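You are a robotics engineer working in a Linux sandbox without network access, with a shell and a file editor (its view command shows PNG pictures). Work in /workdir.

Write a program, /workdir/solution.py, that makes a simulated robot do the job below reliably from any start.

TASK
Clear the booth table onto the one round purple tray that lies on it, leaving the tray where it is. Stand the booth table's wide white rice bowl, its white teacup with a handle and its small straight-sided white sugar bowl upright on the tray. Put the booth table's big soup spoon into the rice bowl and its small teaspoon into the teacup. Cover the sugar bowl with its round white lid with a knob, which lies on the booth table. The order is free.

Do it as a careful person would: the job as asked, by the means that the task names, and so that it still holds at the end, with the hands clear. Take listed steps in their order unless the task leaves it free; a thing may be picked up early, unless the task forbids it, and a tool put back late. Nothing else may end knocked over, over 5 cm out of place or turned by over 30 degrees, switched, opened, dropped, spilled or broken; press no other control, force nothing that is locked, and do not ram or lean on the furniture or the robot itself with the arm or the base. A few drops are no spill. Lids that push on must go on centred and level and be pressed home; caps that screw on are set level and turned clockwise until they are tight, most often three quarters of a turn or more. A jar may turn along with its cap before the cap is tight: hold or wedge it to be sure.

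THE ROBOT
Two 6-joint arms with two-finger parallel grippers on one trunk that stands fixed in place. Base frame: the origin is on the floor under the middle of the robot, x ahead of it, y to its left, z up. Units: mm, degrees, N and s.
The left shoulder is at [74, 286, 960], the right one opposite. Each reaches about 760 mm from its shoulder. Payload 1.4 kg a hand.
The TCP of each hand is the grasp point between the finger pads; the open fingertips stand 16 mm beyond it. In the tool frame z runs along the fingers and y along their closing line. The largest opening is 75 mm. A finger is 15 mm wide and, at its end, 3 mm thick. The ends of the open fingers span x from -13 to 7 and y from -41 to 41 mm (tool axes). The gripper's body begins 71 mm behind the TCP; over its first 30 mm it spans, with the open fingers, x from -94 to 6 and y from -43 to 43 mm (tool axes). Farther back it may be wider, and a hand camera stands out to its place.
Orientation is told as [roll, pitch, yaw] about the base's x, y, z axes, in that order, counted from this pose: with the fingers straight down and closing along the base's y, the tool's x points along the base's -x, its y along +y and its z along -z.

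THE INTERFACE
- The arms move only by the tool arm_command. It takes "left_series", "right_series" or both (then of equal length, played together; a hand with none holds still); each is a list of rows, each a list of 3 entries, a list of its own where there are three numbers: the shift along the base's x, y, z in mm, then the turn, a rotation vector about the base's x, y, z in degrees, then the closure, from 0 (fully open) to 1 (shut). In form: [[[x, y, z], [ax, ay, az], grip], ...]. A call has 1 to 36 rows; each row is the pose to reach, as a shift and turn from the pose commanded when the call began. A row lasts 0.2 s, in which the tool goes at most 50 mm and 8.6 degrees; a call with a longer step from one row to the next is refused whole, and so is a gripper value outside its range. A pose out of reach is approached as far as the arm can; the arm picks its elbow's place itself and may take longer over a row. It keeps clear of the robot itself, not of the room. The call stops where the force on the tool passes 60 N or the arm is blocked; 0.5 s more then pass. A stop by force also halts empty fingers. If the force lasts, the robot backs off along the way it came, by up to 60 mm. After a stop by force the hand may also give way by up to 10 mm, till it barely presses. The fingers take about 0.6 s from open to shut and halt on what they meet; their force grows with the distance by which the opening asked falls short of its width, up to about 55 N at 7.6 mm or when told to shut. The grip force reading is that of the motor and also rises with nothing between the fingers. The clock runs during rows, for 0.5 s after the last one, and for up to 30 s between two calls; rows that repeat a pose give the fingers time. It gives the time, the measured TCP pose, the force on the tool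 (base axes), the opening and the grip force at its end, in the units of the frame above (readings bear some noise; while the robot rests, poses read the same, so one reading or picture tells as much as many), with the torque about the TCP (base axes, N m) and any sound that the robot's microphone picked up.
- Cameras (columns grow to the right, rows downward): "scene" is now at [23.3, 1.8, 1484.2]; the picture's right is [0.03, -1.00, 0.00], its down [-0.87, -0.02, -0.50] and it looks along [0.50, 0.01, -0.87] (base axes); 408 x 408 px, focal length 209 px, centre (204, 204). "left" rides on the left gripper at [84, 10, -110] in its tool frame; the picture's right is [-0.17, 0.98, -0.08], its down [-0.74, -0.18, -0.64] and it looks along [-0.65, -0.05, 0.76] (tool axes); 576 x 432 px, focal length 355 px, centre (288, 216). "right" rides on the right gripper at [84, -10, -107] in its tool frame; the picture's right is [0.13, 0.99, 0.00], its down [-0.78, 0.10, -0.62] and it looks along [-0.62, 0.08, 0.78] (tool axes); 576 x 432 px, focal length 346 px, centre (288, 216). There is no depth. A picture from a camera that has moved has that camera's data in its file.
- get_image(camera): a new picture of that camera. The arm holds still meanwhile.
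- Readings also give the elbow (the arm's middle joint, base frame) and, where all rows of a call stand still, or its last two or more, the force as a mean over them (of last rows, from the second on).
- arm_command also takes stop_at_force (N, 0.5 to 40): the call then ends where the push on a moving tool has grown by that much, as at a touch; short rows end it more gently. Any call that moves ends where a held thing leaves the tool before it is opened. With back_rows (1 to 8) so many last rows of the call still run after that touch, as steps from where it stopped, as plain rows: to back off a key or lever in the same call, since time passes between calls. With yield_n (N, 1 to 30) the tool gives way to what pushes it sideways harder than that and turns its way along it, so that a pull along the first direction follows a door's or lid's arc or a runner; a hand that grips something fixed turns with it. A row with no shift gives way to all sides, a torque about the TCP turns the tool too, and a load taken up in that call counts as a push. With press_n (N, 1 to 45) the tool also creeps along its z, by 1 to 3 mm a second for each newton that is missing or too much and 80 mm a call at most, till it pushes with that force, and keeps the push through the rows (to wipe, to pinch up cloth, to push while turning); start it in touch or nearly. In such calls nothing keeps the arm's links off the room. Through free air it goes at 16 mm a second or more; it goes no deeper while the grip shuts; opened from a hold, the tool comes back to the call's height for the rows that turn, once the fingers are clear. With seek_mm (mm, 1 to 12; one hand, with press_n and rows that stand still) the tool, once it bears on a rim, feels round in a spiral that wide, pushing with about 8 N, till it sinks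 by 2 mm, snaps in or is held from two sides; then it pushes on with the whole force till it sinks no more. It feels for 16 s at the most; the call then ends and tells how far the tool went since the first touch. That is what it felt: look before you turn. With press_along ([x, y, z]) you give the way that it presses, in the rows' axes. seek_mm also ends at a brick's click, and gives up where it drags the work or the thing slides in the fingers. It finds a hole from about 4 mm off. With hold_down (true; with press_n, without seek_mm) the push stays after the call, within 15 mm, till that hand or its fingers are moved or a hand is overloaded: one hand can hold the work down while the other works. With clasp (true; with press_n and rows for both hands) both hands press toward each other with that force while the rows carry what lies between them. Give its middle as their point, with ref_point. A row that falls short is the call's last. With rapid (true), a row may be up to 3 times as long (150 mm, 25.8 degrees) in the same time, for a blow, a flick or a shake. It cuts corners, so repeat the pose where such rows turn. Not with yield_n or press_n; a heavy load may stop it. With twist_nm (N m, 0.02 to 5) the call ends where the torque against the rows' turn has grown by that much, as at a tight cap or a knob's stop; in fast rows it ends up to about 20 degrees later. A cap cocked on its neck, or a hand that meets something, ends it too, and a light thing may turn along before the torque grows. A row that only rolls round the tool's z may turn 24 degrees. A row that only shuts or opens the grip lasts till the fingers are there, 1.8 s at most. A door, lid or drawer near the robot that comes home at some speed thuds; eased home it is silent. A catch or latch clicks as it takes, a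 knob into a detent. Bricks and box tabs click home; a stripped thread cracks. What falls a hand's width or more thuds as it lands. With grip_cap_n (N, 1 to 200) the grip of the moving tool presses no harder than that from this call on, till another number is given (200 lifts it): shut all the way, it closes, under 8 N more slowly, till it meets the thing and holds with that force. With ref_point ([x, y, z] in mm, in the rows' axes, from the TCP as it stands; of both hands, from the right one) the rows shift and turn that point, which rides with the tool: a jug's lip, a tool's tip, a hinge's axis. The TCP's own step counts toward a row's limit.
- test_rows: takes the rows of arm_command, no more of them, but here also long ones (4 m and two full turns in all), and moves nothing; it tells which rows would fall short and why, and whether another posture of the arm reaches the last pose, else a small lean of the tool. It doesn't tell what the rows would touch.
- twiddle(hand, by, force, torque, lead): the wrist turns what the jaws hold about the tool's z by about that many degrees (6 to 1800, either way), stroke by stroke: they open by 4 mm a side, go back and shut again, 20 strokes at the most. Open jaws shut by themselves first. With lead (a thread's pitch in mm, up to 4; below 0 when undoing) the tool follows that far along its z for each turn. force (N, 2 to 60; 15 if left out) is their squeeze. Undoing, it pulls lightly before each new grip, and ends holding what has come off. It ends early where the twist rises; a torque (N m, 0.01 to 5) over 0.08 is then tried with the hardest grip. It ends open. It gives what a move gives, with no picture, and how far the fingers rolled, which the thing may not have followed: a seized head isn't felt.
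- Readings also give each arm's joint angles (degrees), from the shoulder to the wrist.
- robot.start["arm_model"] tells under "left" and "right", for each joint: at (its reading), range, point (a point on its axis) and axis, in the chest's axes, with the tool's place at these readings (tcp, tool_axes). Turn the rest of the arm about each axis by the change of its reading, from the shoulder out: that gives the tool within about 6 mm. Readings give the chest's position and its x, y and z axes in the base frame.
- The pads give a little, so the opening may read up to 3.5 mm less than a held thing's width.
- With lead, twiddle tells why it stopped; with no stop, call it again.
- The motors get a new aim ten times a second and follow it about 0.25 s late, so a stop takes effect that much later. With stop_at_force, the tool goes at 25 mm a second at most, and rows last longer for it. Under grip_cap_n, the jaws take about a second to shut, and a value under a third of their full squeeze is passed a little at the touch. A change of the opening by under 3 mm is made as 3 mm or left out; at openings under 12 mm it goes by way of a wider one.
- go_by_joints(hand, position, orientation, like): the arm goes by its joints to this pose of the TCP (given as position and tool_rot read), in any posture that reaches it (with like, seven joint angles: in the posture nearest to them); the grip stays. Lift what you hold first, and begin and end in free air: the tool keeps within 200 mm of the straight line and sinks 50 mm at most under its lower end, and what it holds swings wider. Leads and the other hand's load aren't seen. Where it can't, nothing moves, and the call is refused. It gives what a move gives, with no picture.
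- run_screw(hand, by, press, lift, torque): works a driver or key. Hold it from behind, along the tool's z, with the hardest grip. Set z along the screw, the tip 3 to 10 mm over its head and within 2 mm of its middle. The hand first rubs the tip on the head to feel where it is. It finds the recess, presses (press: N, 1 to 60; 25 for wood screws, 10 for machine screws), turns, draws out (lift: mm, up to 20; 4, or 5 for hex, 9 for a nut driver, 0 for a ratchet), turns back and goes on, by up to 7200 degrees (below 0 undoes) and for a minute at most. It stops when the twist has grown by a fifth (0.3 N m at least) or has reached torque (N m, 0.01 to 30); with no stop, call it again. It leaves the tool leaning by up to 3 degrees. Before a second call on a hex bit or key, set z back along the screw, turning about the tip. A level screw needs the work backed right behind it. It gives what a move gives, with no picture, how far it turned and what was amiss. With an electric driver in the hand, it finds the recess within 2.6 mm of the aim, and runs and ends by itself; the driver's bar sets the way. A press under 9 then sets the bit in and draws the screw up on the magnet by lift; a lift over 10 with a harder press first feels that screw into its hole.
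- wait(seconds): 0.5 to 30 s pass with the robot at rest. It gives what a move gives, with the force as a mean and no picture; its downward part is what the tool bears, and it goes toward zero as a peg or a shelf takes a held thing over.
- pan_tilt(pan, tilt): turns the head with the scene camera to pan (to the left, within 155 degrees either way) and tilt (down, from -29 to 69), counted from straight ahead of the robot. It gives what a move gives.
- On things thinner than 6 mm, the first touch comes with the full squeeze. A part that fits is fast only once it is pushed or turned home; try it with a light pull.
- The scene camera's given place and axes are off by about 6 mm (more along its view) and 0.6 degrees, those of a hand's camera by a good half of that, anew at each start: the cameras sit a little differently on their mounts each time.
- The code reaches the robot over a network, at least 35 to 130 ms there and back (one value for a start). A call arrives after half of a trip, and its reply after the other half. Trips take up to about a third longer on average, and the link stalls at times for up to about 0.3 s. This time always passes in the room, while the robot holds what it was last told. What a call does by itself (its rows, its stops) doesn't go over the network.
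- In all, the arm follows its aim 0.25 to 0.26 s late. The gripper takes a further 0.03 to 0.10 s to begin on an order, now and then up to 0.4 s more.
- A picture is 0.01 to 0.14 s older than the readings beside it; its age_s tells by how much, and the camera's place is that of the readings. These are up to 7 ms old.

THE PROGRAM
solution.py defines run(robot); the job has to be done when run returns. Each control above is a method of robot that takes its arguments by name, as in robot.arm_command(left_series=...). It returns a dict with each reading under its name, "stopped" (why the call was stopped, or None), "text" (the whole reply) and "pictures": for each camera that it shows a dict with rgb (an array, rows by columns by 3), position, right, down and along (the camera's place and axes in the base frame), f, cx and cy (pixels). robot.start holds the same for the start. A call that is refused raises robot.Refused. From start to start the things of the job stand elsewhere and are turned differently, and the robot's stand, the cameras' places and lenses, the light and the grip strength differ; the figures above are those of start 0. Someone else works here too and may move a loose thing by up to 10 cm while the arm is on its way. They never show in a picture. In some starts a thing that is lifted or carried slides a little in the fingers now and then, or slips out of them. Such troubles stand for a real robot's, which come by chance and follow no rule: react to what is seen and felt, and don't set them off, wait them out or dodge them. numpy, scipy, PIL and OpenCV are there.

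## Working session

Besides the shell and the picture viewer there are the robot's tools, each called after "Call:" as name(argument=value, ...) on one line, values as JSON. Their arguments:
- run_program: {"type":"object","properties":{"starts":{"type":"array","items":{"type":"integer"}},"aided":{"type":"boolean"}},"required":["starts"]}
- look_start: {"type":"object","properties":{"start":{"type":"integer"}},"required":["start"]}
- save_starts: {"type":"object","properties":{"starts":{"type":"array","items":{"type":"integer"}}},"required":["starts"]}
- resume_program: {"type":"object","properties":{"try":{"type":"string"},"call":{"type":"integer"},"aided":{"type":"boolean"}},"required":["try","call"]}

Start 0 reads:
time: 0.0
left_position: [266.6, 56.1, 1003.9]
left_tool_rot: [-0.5, 0.0, -0.1]
left_wrist_force: [0.7, 0.4, -0.9]
left_wrist_torque: [-0.02, -0.01, 0.02]
left_grip_width: 75.1
left_grip_force: 0.1
left_joint angles: [44.1, 17.2, 0.0, 79.3, 83.1, 89.6, 44.0]
left_elbow: [130.0, 231.9, 1212.1]
right_position: [242.9, -484.9, 1001.5]
right_tool_rot: [-0.6, 0.1, -0.1]
right_wrist_force: [-0.2, -0.6, 0.2]
right_wrist_torque: [-0.01, -0.03, 0.0]
right_grip_width: 75.1
right_grip_force: 0.1
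right_joint angles: [-38.9, 4.3, 0.0, 95.3, 80.1, 90.5, -38.8]
right_elbow: [91.0, -325.1, 1223.0]
chest position: [0.3, 0.1, 960.2]
chest axes: [[1.0, 0.0004, 0.0], [-0.0004, 1.0, 0.0], [0.0, 0.0, 1.0]]
head pan, tilt: [1.5, 60.2]
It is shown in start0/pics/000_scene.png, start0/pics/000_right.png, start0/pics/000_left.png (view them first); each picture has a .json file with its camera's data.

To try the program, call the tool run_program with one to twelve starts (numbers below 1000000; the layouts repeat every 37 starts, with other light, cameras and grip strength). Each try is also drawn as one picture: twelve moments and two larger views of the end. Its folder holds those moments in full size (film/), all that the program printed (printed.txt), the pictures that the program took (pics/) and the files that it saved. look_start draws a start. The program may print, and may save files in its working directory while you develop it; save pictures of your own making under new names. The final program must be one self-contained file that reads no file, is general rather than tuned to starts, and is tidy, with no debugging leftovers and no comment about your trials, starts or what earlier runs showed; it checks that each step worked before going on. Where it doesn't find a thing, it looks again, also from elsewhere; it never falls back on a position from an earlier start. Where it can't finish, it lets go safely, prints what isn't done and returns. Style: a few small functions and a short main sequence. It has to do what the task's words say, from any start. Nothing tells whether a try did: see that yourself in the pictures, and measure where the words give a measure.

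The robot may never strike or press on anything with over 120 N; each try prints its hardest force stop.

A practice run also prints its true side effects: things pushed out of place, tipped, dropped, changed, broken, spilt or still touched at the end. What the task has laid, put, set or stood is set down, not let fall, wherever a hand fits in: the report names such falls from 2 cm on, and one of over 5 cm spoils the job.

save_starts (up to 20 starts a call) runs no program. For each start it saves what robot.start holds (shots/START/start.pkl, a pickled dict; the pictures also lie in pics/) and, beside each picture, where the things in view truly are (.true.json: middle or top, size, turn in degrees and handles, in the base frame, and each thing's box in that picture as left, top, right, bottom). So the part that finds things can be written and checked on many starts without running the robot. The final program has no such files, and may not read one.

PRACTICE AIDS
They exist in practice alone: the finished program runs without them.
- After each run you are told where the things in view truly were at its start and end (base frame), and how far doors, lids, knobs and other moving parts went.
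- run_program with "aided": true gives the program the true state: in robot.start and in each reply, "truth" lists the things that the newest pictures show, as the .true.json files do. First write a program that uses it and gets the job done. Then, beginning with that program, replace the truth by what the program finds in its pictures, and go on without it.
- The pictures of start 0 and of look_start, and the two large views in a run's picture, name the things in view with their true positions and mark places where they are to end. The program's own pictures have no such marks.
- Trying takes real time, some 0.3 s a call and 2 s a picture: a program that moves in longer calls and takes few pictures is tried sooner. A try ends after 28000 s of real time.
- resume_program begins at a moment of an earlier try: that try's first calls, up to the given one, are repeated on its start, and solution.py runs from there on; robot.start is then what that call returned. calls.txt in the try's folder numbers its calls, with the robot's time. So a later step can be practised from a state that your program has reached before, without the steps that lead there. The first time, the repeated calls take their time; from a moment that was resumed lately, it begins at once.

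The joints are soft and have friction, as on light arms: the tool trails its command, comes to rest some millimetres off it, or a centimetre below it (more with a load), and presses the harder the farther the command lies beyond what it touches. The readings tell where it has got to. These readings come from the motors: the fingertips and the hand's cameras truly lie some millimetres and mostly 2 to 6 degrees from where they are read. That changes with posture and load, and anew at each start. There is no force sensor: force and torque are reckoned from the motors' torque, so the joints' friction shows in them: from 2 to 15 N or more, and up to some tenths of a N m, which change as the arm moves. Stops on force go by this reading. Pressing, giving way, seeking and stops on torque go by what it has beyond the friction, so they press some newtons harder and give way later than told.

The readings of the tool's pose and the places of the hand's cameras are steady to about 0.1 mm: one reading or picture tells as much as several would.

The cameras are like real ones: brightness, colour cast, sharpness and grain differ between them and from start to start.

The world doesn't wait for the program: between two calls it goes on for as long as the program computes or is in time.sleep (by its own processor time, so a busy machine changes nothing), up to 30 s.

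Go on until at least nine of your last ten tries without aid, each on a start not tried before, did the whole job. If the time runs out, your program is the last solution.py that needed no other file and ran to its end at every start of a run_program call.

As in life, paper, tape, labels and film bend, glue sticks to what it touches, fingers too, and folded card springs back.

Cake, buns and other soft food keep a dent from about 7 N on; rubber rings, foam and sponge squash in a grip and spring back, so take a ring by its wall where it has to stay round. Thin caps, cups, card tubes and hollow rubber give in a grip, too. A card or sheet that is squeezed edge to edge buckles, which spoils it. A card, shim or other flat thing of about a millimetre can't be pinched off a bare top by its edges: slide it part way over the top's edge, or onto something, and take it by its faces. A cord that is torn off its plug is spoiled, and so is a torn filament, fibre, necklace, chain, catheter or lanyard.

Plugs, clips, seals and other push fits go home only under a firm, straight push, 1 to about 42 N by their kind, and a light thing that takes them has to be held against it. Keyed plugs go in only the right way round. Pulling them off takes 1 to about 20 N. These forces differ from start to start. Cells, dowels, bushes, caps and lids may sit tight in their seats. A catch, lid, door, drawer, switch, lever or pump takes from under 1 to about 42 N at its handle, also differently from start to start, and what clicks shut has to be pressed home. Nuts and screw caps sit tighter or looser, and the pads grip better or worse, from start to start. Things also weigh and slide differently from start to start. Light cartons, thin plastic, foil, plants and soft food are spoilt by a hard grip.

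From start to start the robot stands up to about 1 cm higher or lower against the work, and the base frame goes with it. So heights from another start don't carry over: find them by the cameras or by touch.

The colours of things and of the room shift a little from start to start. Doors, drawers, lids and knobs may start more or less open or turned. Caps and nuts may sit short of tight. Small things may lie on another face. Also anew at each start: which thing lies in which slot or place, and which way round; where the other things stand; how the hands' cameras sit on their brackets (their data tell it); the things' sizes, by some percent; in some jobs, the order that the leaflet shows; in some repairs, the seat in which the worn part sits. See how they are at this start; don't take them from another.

```bash
cd /workdir; ls -laR . | head -50; cat start0/pics/*.json; nproc; python3 -c "import cv2, scipy, numpy; print(cv2.__version__, scipy.__version__, numpy.__version__)"; pip list 2>/dev/null | head -80
```

```text
.:
total 16
drwxr-xr-x  4 agent agent 4096 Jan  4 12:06 .
drwxr-xr-x 22 root  root  4096 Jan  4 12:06 ..
drwxr-xr-x  2 agent agent 4096 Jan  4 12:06 pics
drwxr-xr-x  3 agent agent 4096 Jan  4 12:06 start0

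./pics:
total 8
drwxr-xr-x 2 agent agent 4096 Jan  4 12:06 .
drwxr-xr-x 4 agent agent 4096 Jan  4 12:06 ..

./start0:
total 12
drwxr-xr-x 3 agent agent 4096 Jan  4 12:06 .
drwxr-xr-x 4 agent agent 4096 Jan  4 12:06 ..
drwxr-xr-x 2 agent agent 4096 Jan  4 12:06 pics

./start0/pics:
total 864
drwxr-xr-x 2 agent agent   4096 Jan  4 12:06 .
drwxr-xr-x 3 agent agent   4096 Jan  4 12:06 ..
-rw-r--r-- 1 agent agent    196 Jan  1  1970 000_left.json
-rw-r--r-- 1 agent agent 304218 Jan  1  1970 000_left.png
-rw-r--r-- 1 agent agent    198 Jan  1  1970 000_right.json
-rw-r--r-- 1 agent agent 311833 Jan  1  1970 000_right.png
-rw-r--r-- 1 agent agent    192 Jan  1  1970 000_scene.json
-rw-r--r-- 1 agent agent 238981 Jan  1  1970 000_scene.png
{"position": [182.0, 67.7, 1114.2], "right": [0.1698, 0.9831, 0.0691], "down": [0.7448, -0.1739, 0.6442], "along": [0.6452, -0.0579, -0.7618], "f": 354.6, "cx": 288.0, "cy": 216.0, "age_s": 0.044}{"position": [158.9, -493.8, 1108.7], "right": [-0.1313, 0.9913, -0.0106], "down": [0.7772, 0.1095, 0.6197], "along": [0.6154, 0.0731, -0.7849], "f": 346.1, "cx": 288.0, "cy": 216.0, "age_s": 0.026}{"position": [23.3, 1.8, 1484.2], "right": [0.0266, -0.9996, 0.0], "down": [-0.8677, -0.0231, -0.4966], "along": [0.4964, 0.0132, -0.868], "f": 209.3, "cx": 204.0, "cy": 204.0, "age_s": 0.041}2
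4.12.0 1.16.1 2.3.5
```

View /workdir/start0/pics/000_scene.png

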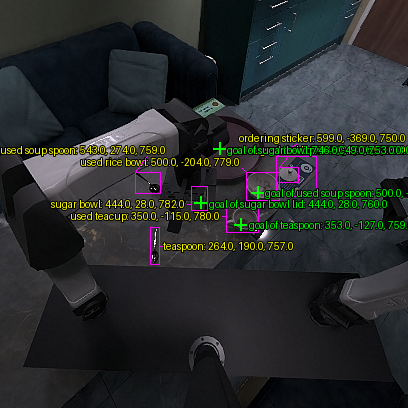

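View /workdir/start0/pics/000_right.png

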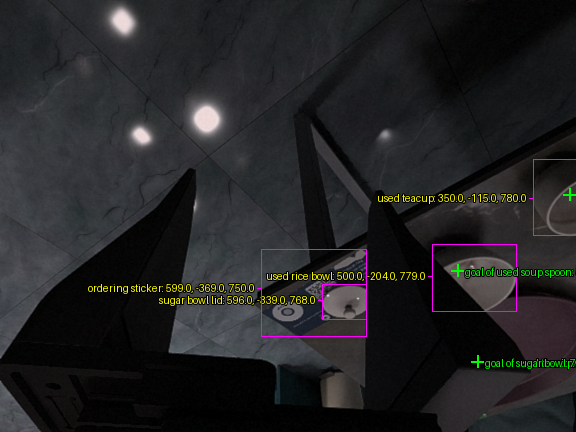

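View /workdir/start0/pics/000_left.png

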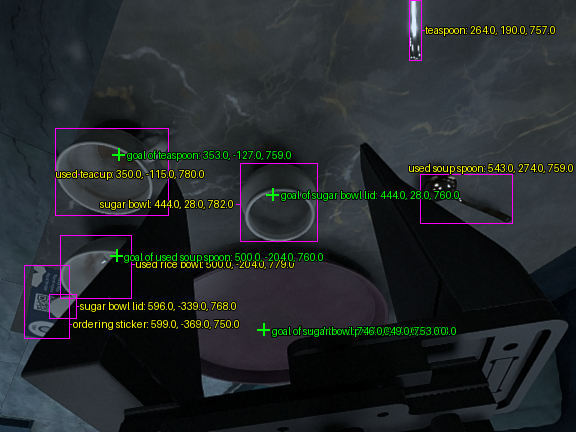

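Call:
save_starts(starts=[0,1,2,3,4,5,6,7,8,9,10,11,12,13,14,15,16,17,18,19])

```text
shots/0: start.pkl, pics/000_scene.true.json, pics/000_right.true.json, pics/000_left.true.json
shots/1: start.pkl, pics/000_scene.true.json, pics/000_right.true.json, pics/000_left.true.json
shots/2: start.pkl, pics/000_scene.true.json, pics/000_right.true.json, pics/000_left.true.json
shots/3: start.pkl, pics/000_scene.true.json, pics/000_right.true.json, pics/000_left.true.json
shots/4: start.pkl, pics/000_scene.true.json, pics/000_right.true.json, pics/000_left.true.json
shots/5: start.pkl, pics/000_scene.true.json, pics/000_right.true.json, pics/000_left.true.json
shots/6: start.pkl, pics/000_scene.true.json, pics/000_right.true.json, pics/000_left.true.json
shots/7: start.pkl, pics/000_scene.true.json, pics/000_right.true.json, pics/000_left.true.json
shots/8: start.pkl, pics/000_scene.true.json, pics/000_right.true.json, pics/000_left.true.json
shots/9: start.pkl, pics/000_scene.true.json, pics/000_right.true.json, pics/000_left.true.json
shots/10: start.pkl, pics/000_scene.true.json, pics/000_right.true.json, pics/000_left.true.json
shots/11: start.pkl, pics/000_scene.true.json, pics/000_right.true.json, pics/000_left.true.json
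shots/12: start.pkl, pics/000_scene.true.json, pics/000_right.true.json, pics/000_left.true.json
shots/13: start.pkl, pics/000_scene.true.json, pics/000_right.true.json, pics/000_left.true.json
shots/14: start.pkl, pics/000_scene.true.json, pics/000_right.true.json, pics/000_left.true.json
shots/15: start.pkl, pics/000_scene.true.json, pics/000_right.true.json, pics/000_left.true.json
shots/16: start.pkl, pics/000_scene.true.json, pics/000_right.true.json, pics/000_left.true.json
shots/17: start.pkl, pics/000_scene.true.json, pics/000_right.true.json, pics/000_left.true.json
shots/18: start.pkl, pics/000_scene.true.json, pics/000_right.true.json, pics/000_left.true.json
shots/19: start.pkl, pics/000_scene.true.json, pics/000_right.true.json, pics/000_left.true.json
```

Call:
look_start(start=1)

```text
time: 0.0
left_position: [289.3, 423.4, 1005.7]
left_tool_rot: [0.6, 0.0, 0.2]
left_wrist_force: [-0.2, 0.0, -0.1]
left_wrist_torque: [0.02, 0.02, -0.02]
left_grip_width: 75.0
left_grip_force: 0.0
left_joint angles: [-24.0, 6.0, 0.0, 92.4, 81.3, 90.6, -23.8]
left_elbow: [104.2, 318.9, 1223.1]
right_position: [282.7, -176.8, 1007.8]
right_tool_rot: [0.4, 0.0, -0.1]
right_wrist_force: [0.8, -1.5, -0.1]
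right_wrist_torque: [-0.02, 0.01, 0.02]
right_grip_width: 75.0
right_grip_force: 0.1
right_joint angles: [24.5, 4.8, 0.0, 93.2, 81.8, 89.6, 24.7]
right_elbow: [98.0, -282.2, 1223.0]
chest position: [0.0, 0.1, 960.1]
chest axes: [[1.0, 0.0004, 0.0], [-0.0004, 1.0, 0.0], [0.0, 0.0, 1.0]]
head pan, tilt: [-2.9, 65.0]
pictures: runs/002_start1/pics/000_scene.png, runs/002_start1/pics/000_right.png, runs/002_start1/pics/000_left.png
```

```bash
cd /workdir; mkdir -p v; cat > mont.py <<'E'
import sys, cv2, numpy as np
def mont(files, out, cols=3, scale=1.0, gamma=1.0):
    ims=[]
    for f in files:
        im=cv2.imread(f) if isinstance(f,str) else f
        im=cv2.resize(im,None,fx=scale,fy=scale,interpolation=cv2.INTER_CUBIC)
        if gamma!=1: im=(255*(im/255.)**gamma).astype(np.uint8)
        if isinstance(f,str): cv2.putText(im,f[-28:],(3,12),0,0.4,(0,255,255),1)
        ims.append(im)
    h=max(i.shape[0] for i in ims); w=max(i.shape[1] for i in ims)
    rows=(len(ims)+cols-1)//cols
    M=np.zeros((rows*h,cols*w,3),np.uint8)
    for k,i in enumerate(ims): M[k//cols*h:k//cols*h+i.shape[0],k%cols*w:k%cols*w+i.shape[1]]=i
    cv2.imwrite(out,M)
if __name__=='__main__':
    mont(sys.argv[5:],sys.argv[1],int(sys.argv[2]),float(sys.argv[3]),float(sys.argv[4]))
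E
python3 mont.py v/a.png 3 1.5 0.7 shots/{0,1,2,3,4,5}/pics/000_scene.png
```

```text
(no output)
```

View /workdir/v/a.png

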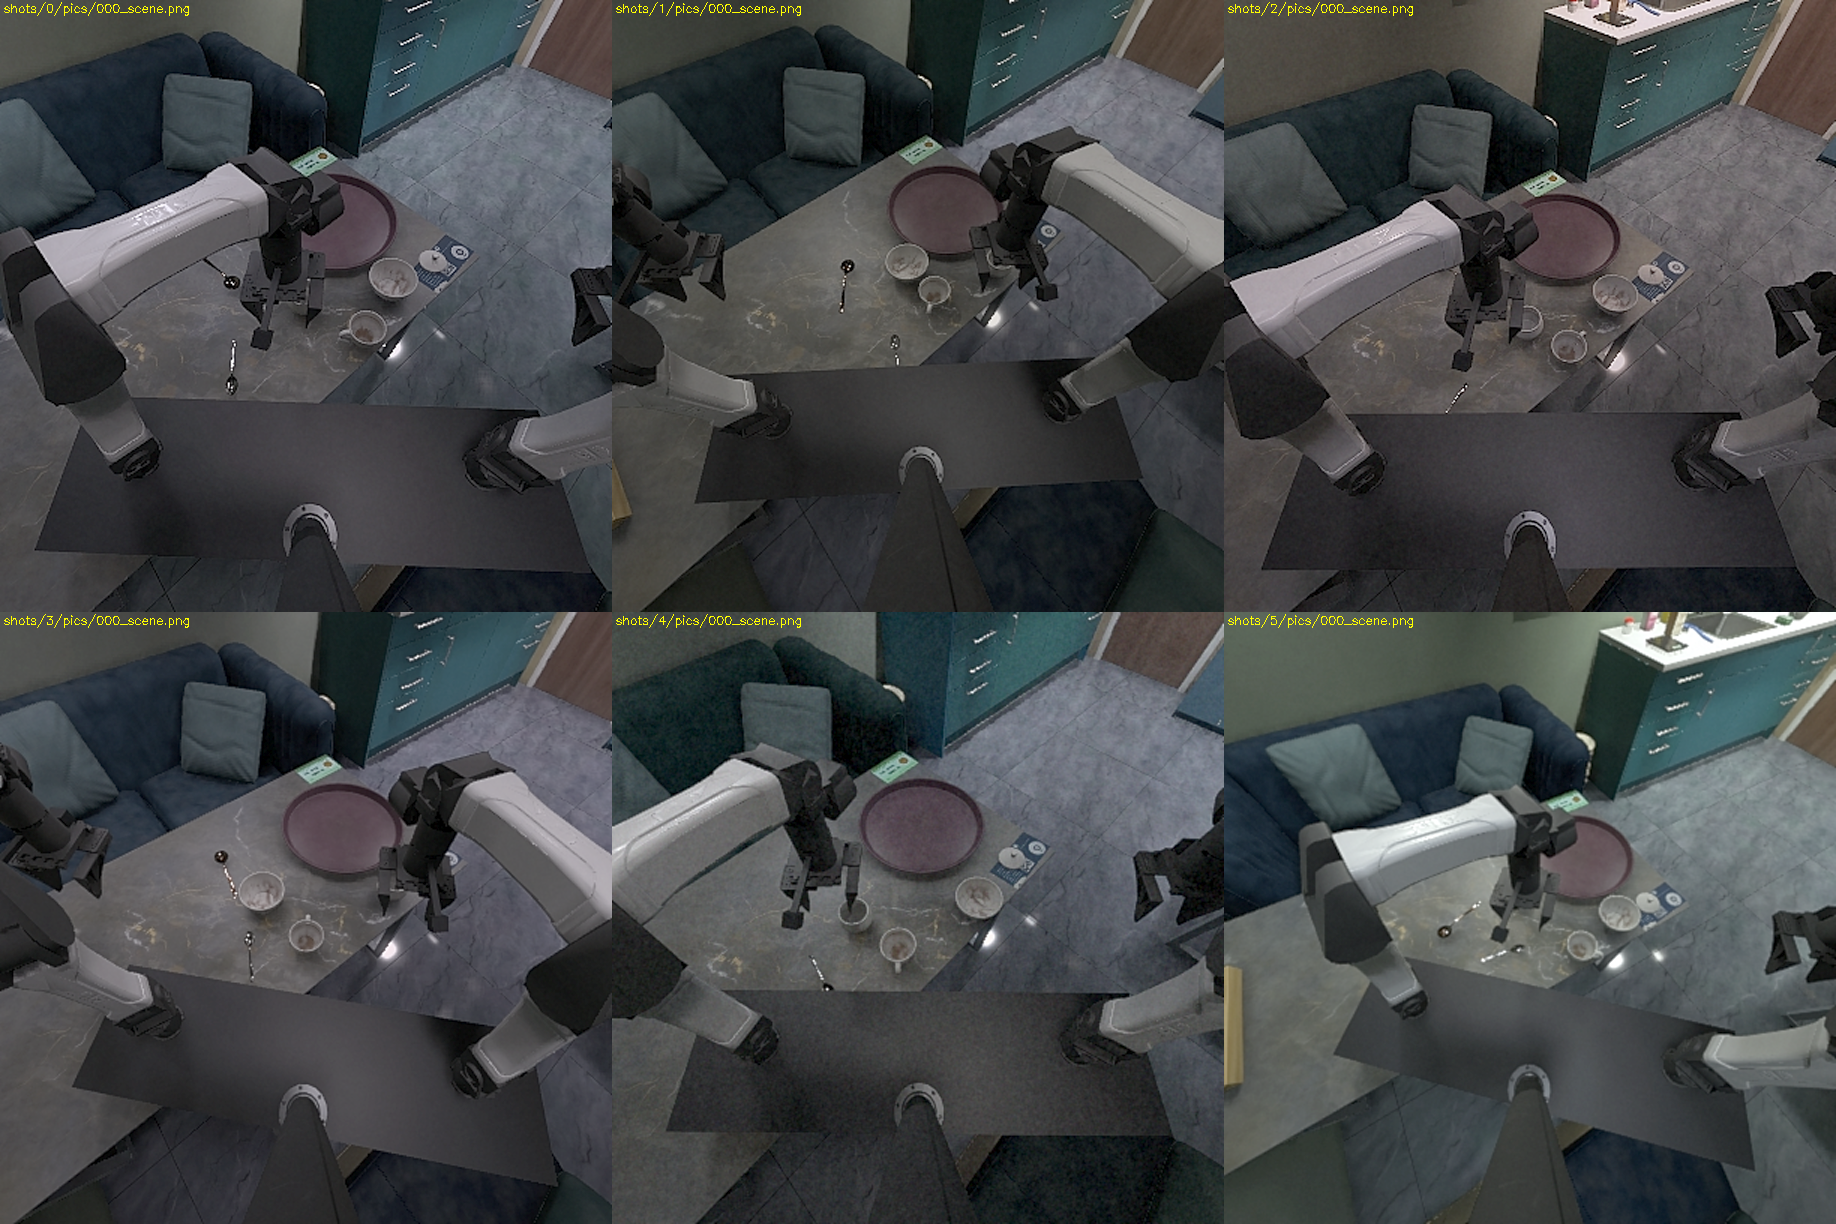

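```bash
cd /workdir; cat > truth.py <<'E'
import json,glob
def truth(s):
    T={}
    for f in glob.glob(f'shots/{s}/pics/*.true.json'):
        for t in json.load(open(f))['things']: T[t['name']]=t
    return T
if __name__=='__main__':
    import os
    S=sorted(int(s) for s in os.listdir('shots'))
    A={s:truth(s) for s in S}
    names=sorted({n for T in A.values() for n in T})
    for n in names:
        print(n)
        for s in S:
            t=A[s].get(n)
            if t: print('  ',s,[int(x) for x in t.get('centre',t.get('top'))],[int(x) for x in t['size']],int(t['yaw']),t.get('tilt'),t.get('foot_top_z',''))
E
python3 truth.py
```

```text
bamboo caddy
   15 [513, 595, 771] [326, 250, 40] 0 0 [751.0, 791.0]
bud vase
   15 [394, 589, 819] [62, 62, 125] 0 0 [757.0, 882.0]
ordering sticker
   0 [599, -369, 750] [204, 98, 0] -42 0 [749.0, 750.0]
   3 [642, -291, 760] [204, 98, 0] -37 0 [760.0, 760.0]
   4 [598, -310, 740] [204, 98, 0] -38 0 [740.0, 741.0]
   5 [543, -312, 745] [204, 98, 0] -43 0 [745.0, 745.0]
   6 [521, -314, 741] [204, 98, 0] -41 0 [741.0, 742.0]
   7 [527, -404, 756] [204, 98, 0] -46 0 [756.0, 757.0]
   10 [559, -317, 753] [204, 98, 0] -46 0 [753.0, 753.0]
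   11 [598, -303, 741] [204, 98, 0] -40 0 [741.0, 741.0]
   12 [581, -404, 759] [204, 98, 0] -46 0 [758.0, 759.0]
   13 [576, -252, 740] [204, 98, 0] -34 0 [740.0, 741.0]
   17 [539, -357, 741] [204, 98, 0] -43 0 [741.0, 741.0]
silk rose
   15 [398, 590, 860] [202, 202, 199] -2 14 [738.0, 983.0]
sugar bowl
   0 [444, 28, 782] [89, 89, 65] 61 0 [749.0, 814.0]
   1 [474, -260, 787] [89, 89, 65] -34 0 [755.0, 820.0]
   2 [411, 6, 785] [89, 89, 65] 30 0 [752.0, 817.0]
   3 [524, -163, 792] [89, 89, 65] -126 0 [760.0, 825.0]
   4 [378, 170, 773] [89, 89, 65] 1 0 [740.0, 805.0]
   5 [480, 162, 777] [89, 89, 65] 38 0 [745.0, 810.0]
   6 [316, 105, 774] [89, 89, 65] 149 0 [741.0, 806.0]
   7 [315, -17, 789] [89, 89, 65] 39 0 [756.0, 821.0]
   8 [381, -37, 775] [89, 89, 65] -76 0 [743.0, 808.0]
   9 [310, 340, 788] [89, 89, 65] -12 0 [755.0, 820.0]
   10 [319, 57, 785] [89, 89, 65] 56 0 [753.0, 818.0]
   11 [417, 156, 773] [89, 89, 65] -12 0 [741.0, 806.0]
   12 [408, -132, 791] [89, 89, 65] -29 0 [758.0, 823.0]
   13 [392, 141, 773] [89, 89, 65] -46 0 [740.0, 805.0]
   14 [519, -167, 782] [89, 89, 65] 121 0 [750.0, 815.0]
   15 [269, -337, 783] [89, 89, 65] -105 0 [751.0, 816.0]
   16 [413, -54, 790] [89, 89, 65] 175 0 [757.0, 822.0]
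   17 [238, -24, 773] [89, 89, 65] 149 0 [741.0, 806.0]
   18 [504, -100, 780] [89, 89, 65] -10 0 [748.0, 813.0]
   19 [423, -132, 785] [89, 89, 65] -53 0 [752.0, 817.0]
sugar bowl lid
   0 [596, -339, 768] [78, 78, 36] 43 0 [750.0, 786.0]
   1 [583, -373, 773] [78, 78, 36] 39 0 [755.0, 791.0]
   2 [599, -382, 771] [78, 78, 36] 39 0 [753.0, 789.0]
   3 [636, -262, 778] [78, 78, 36] 48 0 [760.0, 796.0]
   4 [594, -280, 759] [78, 78, 36] 46 0 [741.0, 777.0]
   5 [541, -281, 763] [78, 78, 36] 42 0 [745.0, 781.0]
   6 [518, -284, 760] [78, 78, 36] 43 0 [742.0, 778.0]
   7 [527, -373, 775] [78, 78, 36] 38 0 [757.0, 793.0]
   8 [620, -225, 761] [78, 78, 36] 50 0 [743.0, 779.0]
   9 [762, 273, 774] [78, 78, 36] 95 0 [756.0, 792.0]
   10 [559, -286, 771] [78, 78, 36] 38 0 [753.0, 789.0]
   11 [595, -273, 759] [78, 78, 36] 44 0 [741.0, 777.0]
   12 [580, -373, 777] [78, 78, 36] 39 0 [759.0, 795.0]
   13 [569, -222, 759] [78, 78, 36] 51 0 [741.0, 777.0]
   14 [629, -281, 768] [78, 78, 36] 46 0 [750.0, 786.0]
   16 [630, -269, 776] [78, 78, 36] 45 0 [758.0, 794.0]
   17 [537, -326, 759] [78, 78, 36] 41 0 [741.0, 777.0]
   18 [626, -211, 766] [78, 78, 36] 47 0 [748.0, 784.0]
   19 [627, -312, 771] [78, 78, 36] 45 0 [753.0, 789.0]
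teaspoon
   0 [264, 190, 757] [140, 29, 14] -174 0 [749.0, 764.0]
   1 [204, 51, 762] [140, 29, 14] 5 0 [755.0, 769.0]
   2 [198, 188, 759] [140, 29, 14] 153 0 [752.0, 766.0]
   3 [260, 193, 767] [140, 29, 14] 17 0 [760.0, 774.0]
   4 [224, 247, 747] [140, 29, 14] -146 0 [740.0, 754.0]
   5 [262, 151, 752] [140, 29, 14] -60 0 [745.0, 759.0]
   6 [223, 200, 748] [140, 29, 14] 7 0 [741.0, 755.0]
   7 [214, 74, 763] [140, 29, 14] 30 0 [756.0, 770.0]
   8 [214, 147, 750] [140, 29, 14] 131 0 [743.0, 757.0]
   10 [192, 201, 760] [140, 29, 14] -6 0 [753.0, 767.0]
   11 [305, 203, 748] [140, 29, 14] -106 0 [741.0, 755.0]
   12 [302, 92, 765] [140, 29, 14] 4 0 [758.0, 773.0]
   13 [223, 314, 747] [140, 29, 14] -18 0 [740.0, 754.0]
   14 [309, 34, 757] [140, 29, 14] 88 0 [750.0, 764.0]
   15 [345, -129, 758] [140, 29, 14] -29 0 [751.0, 765.0]
   16 [257, 170, 765] [140, 29, 14] 59 0 [757.0, 772.0]
   17 [306, 59, 748] [140, 29, 14] 154 0 [741.0, 755.0]
   18 [234, 339, 755] [140, 29, 14] 13 0 [748.0, 762.0]
tray
   0 [746, -49, 753] [276, 276] 61 None 
   1 [726, -125, 759] [276, 276] 48 None 
   2 [772, -111, 756] [276, 276] 21 None 
   3 [753, 6, 764] [276, 276] 53 None 
   4 [727, -4, 744] [276, 276] 34 None 
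   5 [699, -25, 749] [276, 276] 43 None 
   6 [666, -11, 745] [276, 276] 52 None 
   7 [703, -99, 760] [276, 276] 24 None 
   8 [708, 77, 747] [276, 276] 50 None 
   10 [709, -40, 757] [276, 276] 50 None 
   11 [733, -8, 745] [276, 276] 43 None 
   12 [757, -111, 762] [276, 276] 44 None 
   13 [685, 83, 744] [276, 276] -135 None 
   14 [739, 16, 754] [276, 276] 31 None 
   15 [555, -727, 755] [276, 276] -9 None 
   16 [750, 33, 761] [276, 276] 63 None 
   17 [694, -65, 745] [276, 276] 29 None 
   18 [732, 92, 752] [276, 276] 48 None 
   19 [763, -45, 756] [276, 276] 48 None 
used rice bowl
   0 [500, -204, 779] [125, 123, 60] -30 0 [749.0, 809.0]
   1 [481, 14, 785] [125, 123, 60] 119 0 [755.0, 815.0]
   2 [496, -242, 782] [125, 123, 60] 135 0 [752.0, 812.0]
   3 [431, 197, 790] [125, 123, 60] 12 0 [760.0, 820.0]
   4 [426, -157, 770] [125, 123, 60] 37 0 [740.0, 800.0]
   5 [451, -177, 775] [125, 123, 60] -30 0 [745.0, 805.0]
   6 [392, -172, 771] [125, 123, 60] 0 0 [741.0, 801.0]
   7 [418, -265, 786] [125, 123, 60] 38 0 [756.0, 816.0]
   8 [471, -136, 773] [125, 123, 60] -27 0 [743.0, 803.0]
   9 [631, 247, 785] [125, 123, 60] 89 0 [755.0, 815.0]
   10 [446, -183, 783] [125, 123, 60] -113 0 [753.0, 813.0]
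   11 [508, -192, 771] [125, 123, 60] 62 0 [741.0, 801.0]
   12 [466, -274, 788] [125, 123, 60] 65 0 [758.0, 818.0]
   13 [429, -106, 770] [125, 123, 60] 56 0 [740.0, 800.0]
   14 [418, 142, 780] [125, 123, 60] 131 0 [750.0, 810.0]
   15 [257, -549, 781] [125, 123, 60] -75 0 [751.0, 811.0]
   16 [508, -174, 787] [125, 123, 60] -16 0 [757.0, 817.0]
   17 [410, 132, 771] [125, 123, 60] 41 0 [741.0, 801.0]
   18 [421, 233, 778] [125, 123, 60] 151 0 [748.0, 808.0]
   19 [507, -229, 782] [125, 123, 60] 44 0 [752.0, 812.0]
used soup spoon
   0 [543, 274, 759] [177, 45, 18] -132 0 [749.0, 768.0]
   1 [438, 206, 764] [177, 45, 18] -5 0 [755.0, 773.0]
   2 [606, 233, 761] [177, 45, 18] 64 0 [752.0, 771.0]
   3 [504, 328, 769] [177, 45, 18] 32 0 [760.0, 778.0]
   4 [591, 306, 749] [177, 45, 18] -103 0 [740.0, 759.0]
   5 [346, 320, 754] [177, 45, 18] 152 0 [745.0, 763.0]
   6 [357, 298, 750] [177, 45, 18] -67 0 [741.0, 760.0]
   7 [599, 149, 765] [177, 45, 18] 29 0 [756.0, 775.0]
   8 [499, 368, 752] [177, 45, 18] -165 0 [743.0, 761.0]
   9 [310, 215, 764] [177, 45, 18] 173 0 [755.0, 774.0]
   10 [540, 363, 762] [177, 45, 18] 136 0 [753.0, 771.0]
   11 [496, 378, 750] [177, 45, 18] 164 0 [741.0, 759.0]
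   12 [566, 243, 768] [177, 45, 18] -93 0 [758.0, 777.0]
   13 [521, 336, 749] [177, 45, 18] -147 0 [740.0, 759.0]
   14 [503, 343, 759] [177, 45, 18] -110 0 [750.0, 768.0]
   15 [564, -278, 760] [177, 45, 18] 168 0 [751.0, 769.0]
   16 [517, 256, 767] [177, 45, 18] 151 0 [757.0, 776.0]
   17 [516, 239, 750] [177, 45, 18] 144 0 [741.0, 759.0]
   18 [471, 408, 757] [177, 45, 18] -33 0 [748.0, 766.0]
   19 [306, 186, 762] [177, 45, 18] -128 0 [752.0, 771.0]
used teacup
   0 [350, -115, 780] [112, 86, 62] 103 0 [749.0, 811.0]
   1 [370, -56, 786] [112, 86, 62] 161 0 [755.0, 817.0]
   2 [342, -109, 783] [112, 86, 62] -46 0 [752.0, 814.0]
   3 [329, 55, 791] [112, 86, 62] 5 0 [760.0, 822.0]
   4 [277, 53, 771] [112, 86, 62] -179 0 [740.0, 802.0]
   5 [315, -88, 776] [112, 86, 62] -102 0 [745.0, 807.0]
   6 [340, -59, 772] [112, 86, 62] 38 0 [741.0, 803.0]
   7 [435, 142, 787] [112, 86, 62] 140 0 [756.0, 818.0]
   8 [392, 168, 774] [112, 86, 62] 163 0 [743.0, 805.0]
   9 [475, 266, 786] [112, 86, 62] 47 0 [755.0, 817.0]
   10 [450, 171, 784] [112, 86, 62] -91 0 [753.0, 815.0]
   11 [374, -90, 772] [112, 86, 62] 107 0 [741.0, 803.0]
   12 [355, -21, 789] [112, 86, 62] 2 0 [758.0, 820.0]
   13 [304, 36, 771] [112, 86, 62] -123 0 [740.0, 802.0]
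   14 [427, -72, 781] [112, 86, 62] -41 0 [750.0, 812.0]
   15 [409, -307, 782] [112, 86, 62] 76 0 [751.0, 813.0]
   16 [384, 120, 788] [112, 86, 62] 136 0 [757.0, 819.0]
   17 [453, -209, 772] [112, 86, 62] 79 0 [741.0, 803.0]
   18 [401, 3, 779] [112, 86, 62] 76 0 [748.0, 810.0]
   19 [454, 78, 783] [112, 86, 62] -2 0 [752.0, 814.0]
```

```bash
cd /workdir; python3 mont.py v/a.png 3 1.1 0.7 shots/{0,2,4}/pics/000_left.png shots/{1,3}/pics/000_right.png shots/3/pics/000_left.png
```

```text
(no output)
```

View /workdir/v/a.png

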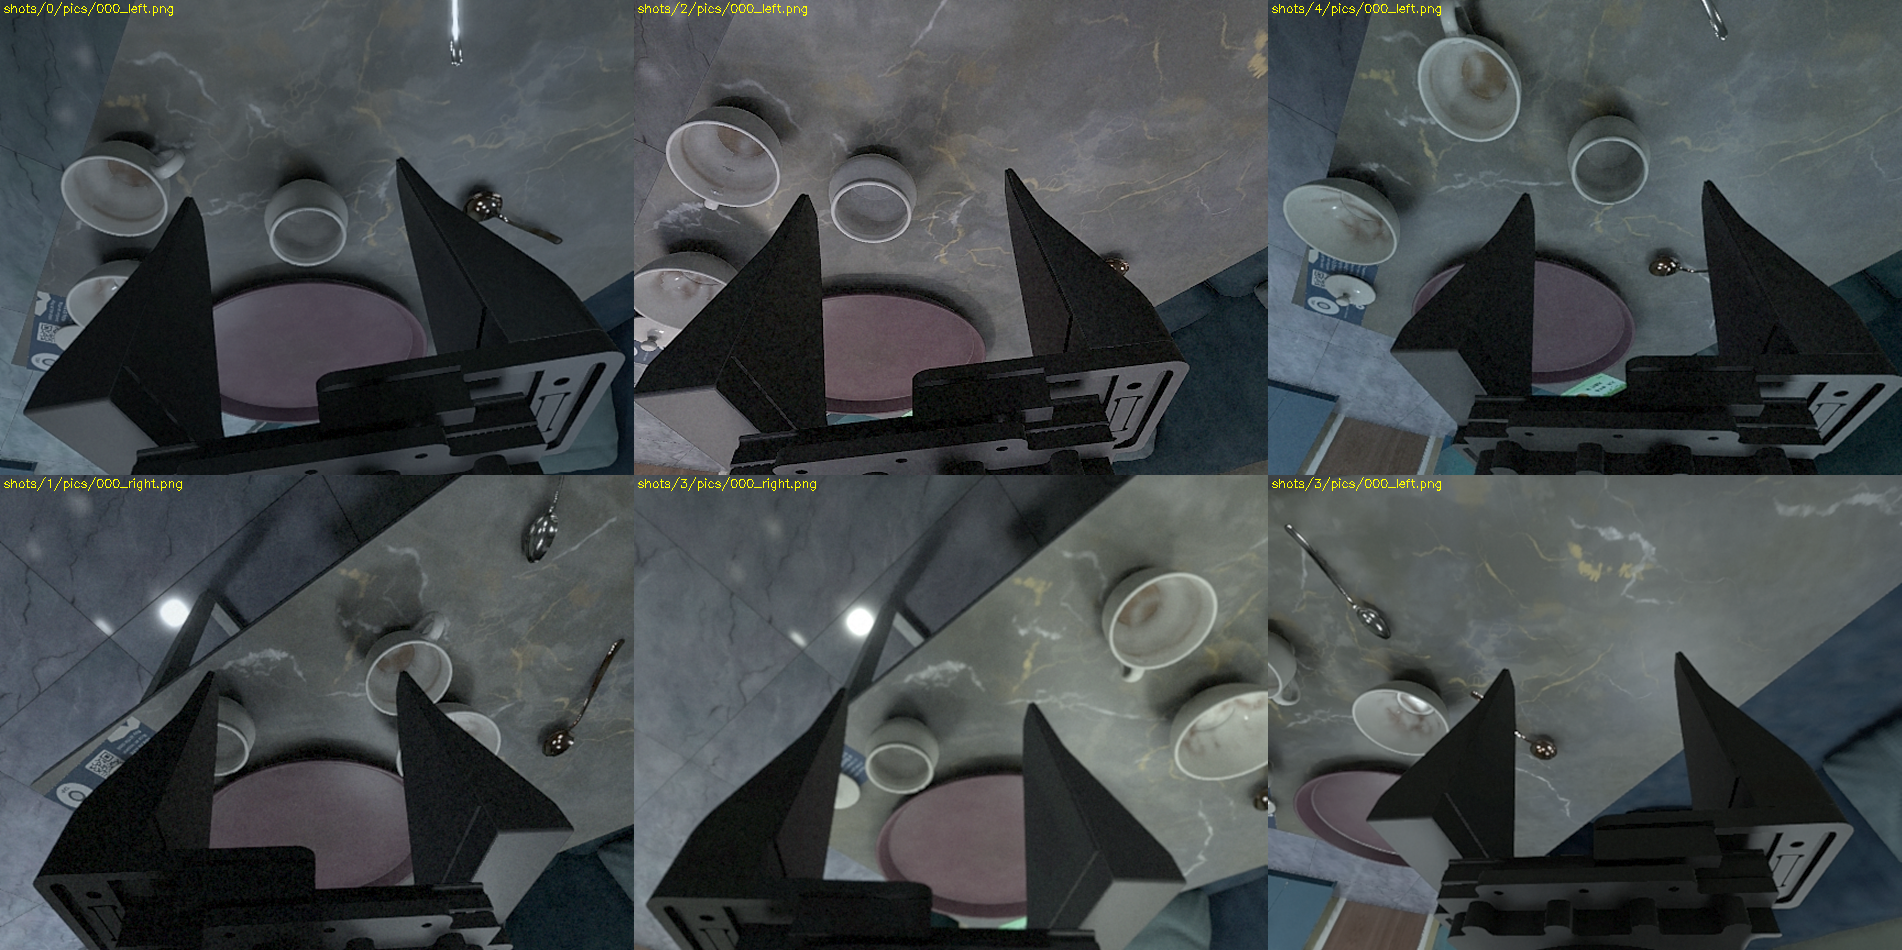

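```bash
cd /workdir; python3 mont.py v/a.png 3 1.1 0.7 shots/{9,15}/pics/000_{scene,left,right}.png; python3 - <<'E'
import pickle
for s in range(20):
    d=pickle.load(open(f'/workdir/shots/{s}/start.pkl','rb'))
    print(s,d['left_position'],d['right_position'],d['head pan, tilt'],d['chest position'],d['pictures']['scene']['position'],[d['pictures'][c]['f'] for c in ('scene','left','right')])
E
```

```text
0 [266.6, 56.1, 1003.9] [242.9, -484.9, 1001.5] [1.5, 60.2] [0.3, 0.1, 960.2] [  23.3    1.8 1484.2] [209.3, 354.6, 346.1]
1 [289.3, 423.4, 1005.7] [282.7, -176.8, 1007.8] [-2.9, 65.0] [0.0, 0.1, 960.1] [  17.2   -3.2 1478.7] [181.9, 296.3, 327.6]
2 [260.7, 78.3, 1005.7] [236.5, -491.1, 1004.1] [-0.2, 58.3] [-0.2, 0.2, 960.0] [ 2.5600e+01 -2.0000e-01  1.4866e+03] [197.3, 350.8, 309.8]
3 [245.2, 473.2, 1032.9] [306.6, -130.1, 1013.1] [8.8, 62.4] [0.1, 0.0, 959.8] [  19.8   10.2 1481.7] [193.6, 292.7, 324.9]
4 [286.9, 168.1, 993.7] [271.8, -447.8, 989.7] [0.5, 64.2] [0.1, 0.1, 960.0] [1.8200e+01 5.0000e-01 1.4796e+03] [197.7, 298.2, 323.8]
5 [260.2, 84.9, 998.1] [261.1, -465.2, 996.7] [12.6, 61.9] [0.0, 0.1, 960.1] [  19.6   14.7 1482.1] [165.5, 332.7, 298.2]
6 [252.8, 100.3, 1030.9] [305.7, -144.2, 998.3] [5.0, 64.0] [-0.0, -0.2, 960.0] [  18.3    5.6 1479.8] [177.8, 291.6, 354.7]
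7 [267.2, 55.4, 1009.8] [294.4, -160.2, 1009.1] [-10.5, 60.1] [0.0, 0.0, 960.0] [  22.2  -12.7 1484.4] [176.9, 311.0, 301.8]
8 [300.9, 139.7, 996.4] [275.7, -444.2, 994.1] [7.9, 65.2] [0.2, 0.0, 959.9] [  16.3    8.6 1478.5] [200.3, 290.8, 317.4]
9 [272.5, 284.0, 1033.7] [395.5, -299.6, 884.1] [45.2, 63.5] [-0.2, -0.1, 960.0] [-1.0000e-01  4.6300e+01  1.4804e+03] [159.4, 357.2, 296.4]
10 [303.2, 135.8, 1007.3] [269.9, -449.9, 1002.5] [0.5, 61.3] [0.1, -0.1, 960.0] [2.200e+01 6.000e-01 1.483e+03] [152.8, 291.8, 304.7]
11 [312.5, 114.0, 994.9] [263.7, -463.9, 992.7] [3.8, 53.7] [-0.0, 0.0, 960.0] [  33.2    5.3 1489.3] [183.5, 329.6, 360.6]
12 [270.0, 46.2, 1012.7] [313.4, -238.2, 1011.6] [1.0, 57.1] [0.2, 0.1, 960.1] [2.700e+01 1.200e+00 1.488e+03] [179.8, 316.7, 321.2]
13 [299.7, 150.2, 993.5] [283.8, -430.4, 991.7] [16.6, 53.6] [-0.0, -0.0, 960.0] [  27.7   22.  1492.7] [175.7, 293.9, 320.6]
14 [308.3, 125.4, 1003.3] [294.1, -156.4, 1002.7] [7.2, 54.3] [-0.0, -0.0, 960.1] [  29.7    9.5 1491.7] [190.6, 345.1, 337.7]
15 [306.3, 302.4, 1004.0] [261.4, -341.2, 1003.1] [-48.9, 52.4] [0.1, -0.1, 960.0] [   5.5  -59.  1494.4] [180.4, 295.7, 320.3]
16 [302.0, 138.6, 1011.3] [263.9, -464.3, 1012.5] [4.5, 61.1] [-0.0, 0.1, 960.1] [  22.     5.3 1483.2] [202.9, 332.0, 319.2]
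17 [272.0, 445.0, 992.1] [306.0, -136.5, 994.2] [3.3, 61.4] [0.1, 0.1, 959.8] [  21.7    4.  1482.8] [157.6, 316.6, 364.7]
18 [231.8, 494.6, 1000.4] [265.9, -63.3, 1000.8] [11.4, 60.9] [-0.1, 0.0, 960.0] [  21.2   13.5 1483.4] [199.6, 363.3, 340.2]
19 [257.4, 95.1, 1007.0] [248.3, -481.7, 1003.7] [-8.8, 57.3] [-0.1, -0.0, 960.1] [  26.   -11.1 1487.8] [193.2, 328.2, 292.3]
```

View /workdir/v/a.png

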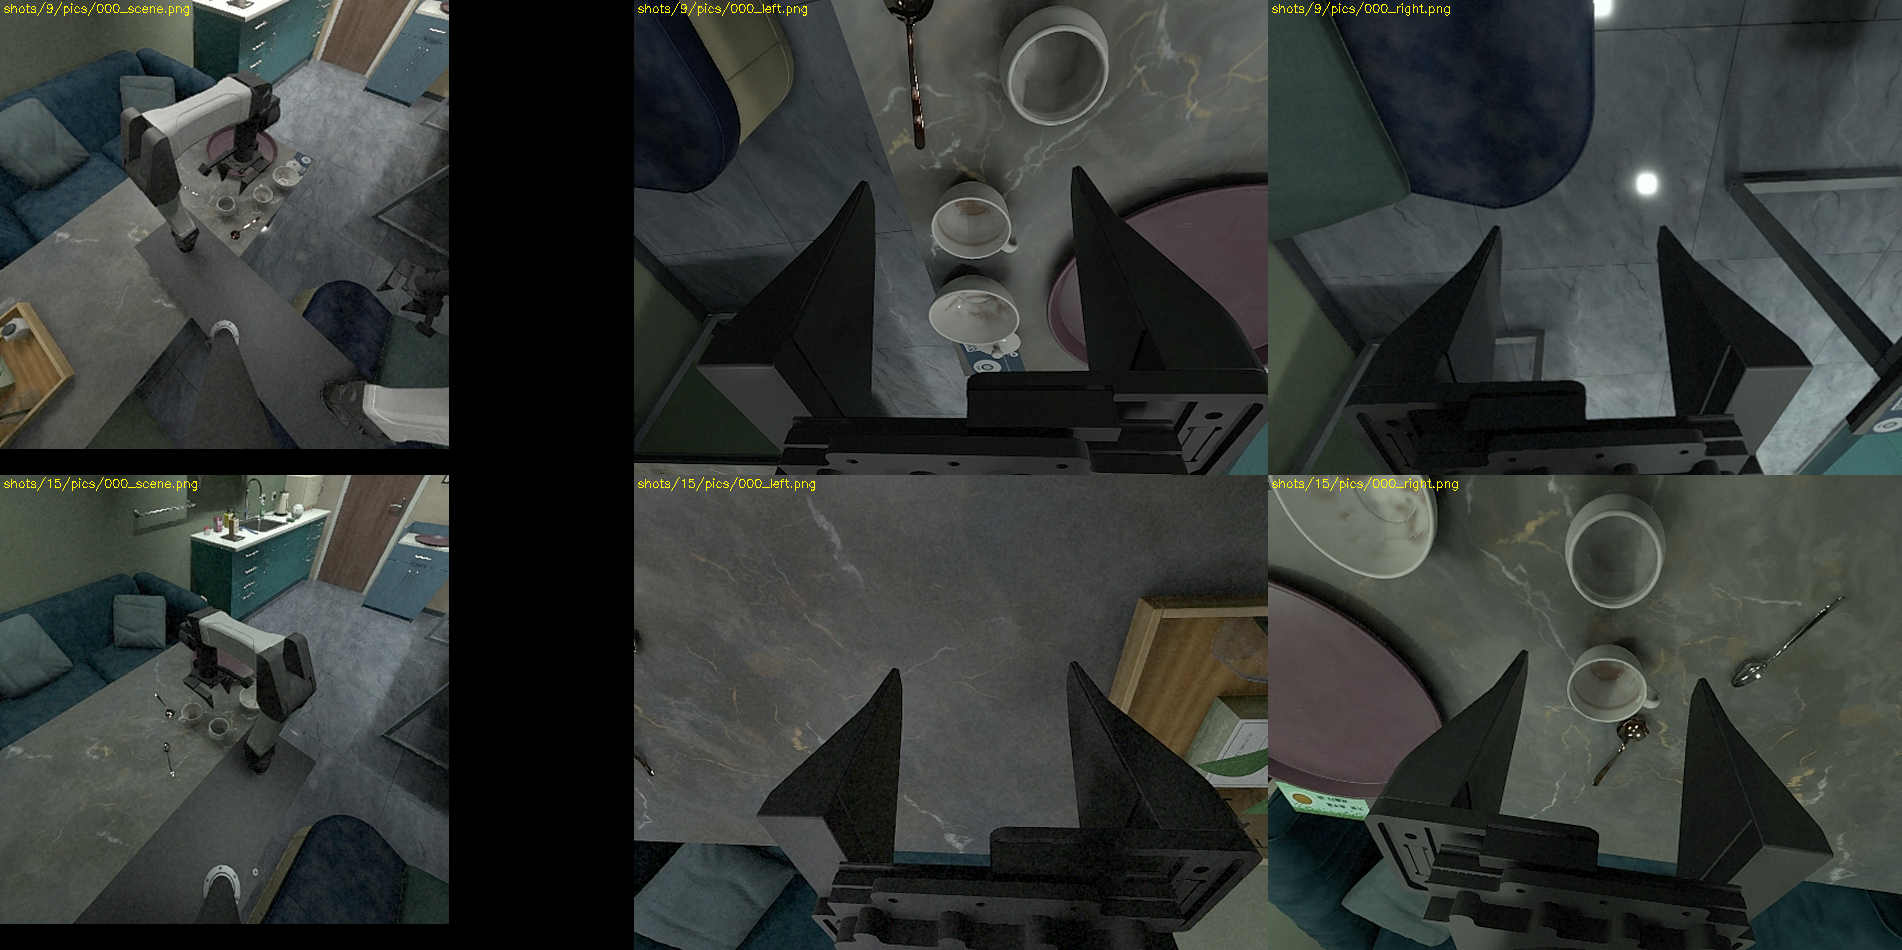

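Call:
save_starts(starts=[20,21,22,23,24,25,26,37,46,52,74,83,89])

```text
shots/20: start.pkl, pics/000_scene.true.json, pics/000_right.true.json, pics/000_left.true.json
shots/21: start.pkl, pics/000_scene.true.json, pics/000_right.true.json, pics/000_left.true.json
shots/22: start.pkl, pics/000_scene.true.json, pics/000_right.true.json, pics/000_left.true.json
shots/23: start.pkl, pics/000_scene.true.json, pics/000_right.true.json, pics/000_left.true.json
shots/24: start.pkl, pics/000_scene.true.json, pics/000_right.true.json, pics/000_left.true.json
shots/25: start.pkl, pics/000_scene.true.json, pics/000_right.true.json, pics/000_left.true.json
shots/26: start.pkl, pics/000_scene.true.json, pics/000_right.true.json, pics/000_left.true.json
shots/37: start.pkl, pics/000_scene.true.json, pics/000_right.true.json, pics/000_left.true.json
shots/46: start.pkl, pics/000_scene.true.json, pics/000_right.true.json, pics/000_left.true.json
shots/52: start.pkl, pics/000_scene.true.json, pics/000_right.true.json, pics/000_left.true.json
shots/74: start.pkl, pics/000_scene.true.json, pics/000_right.true.json, pics/000_left.true.json
shots/83: start.pkl, pics/000_scene.true.json, pics/000_right.true.json, pics/000_left.true.json
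shots/89: start.pkl, pics/000_scene.true.json, pics/000_right.true.json, pics/000_left.true.json
```

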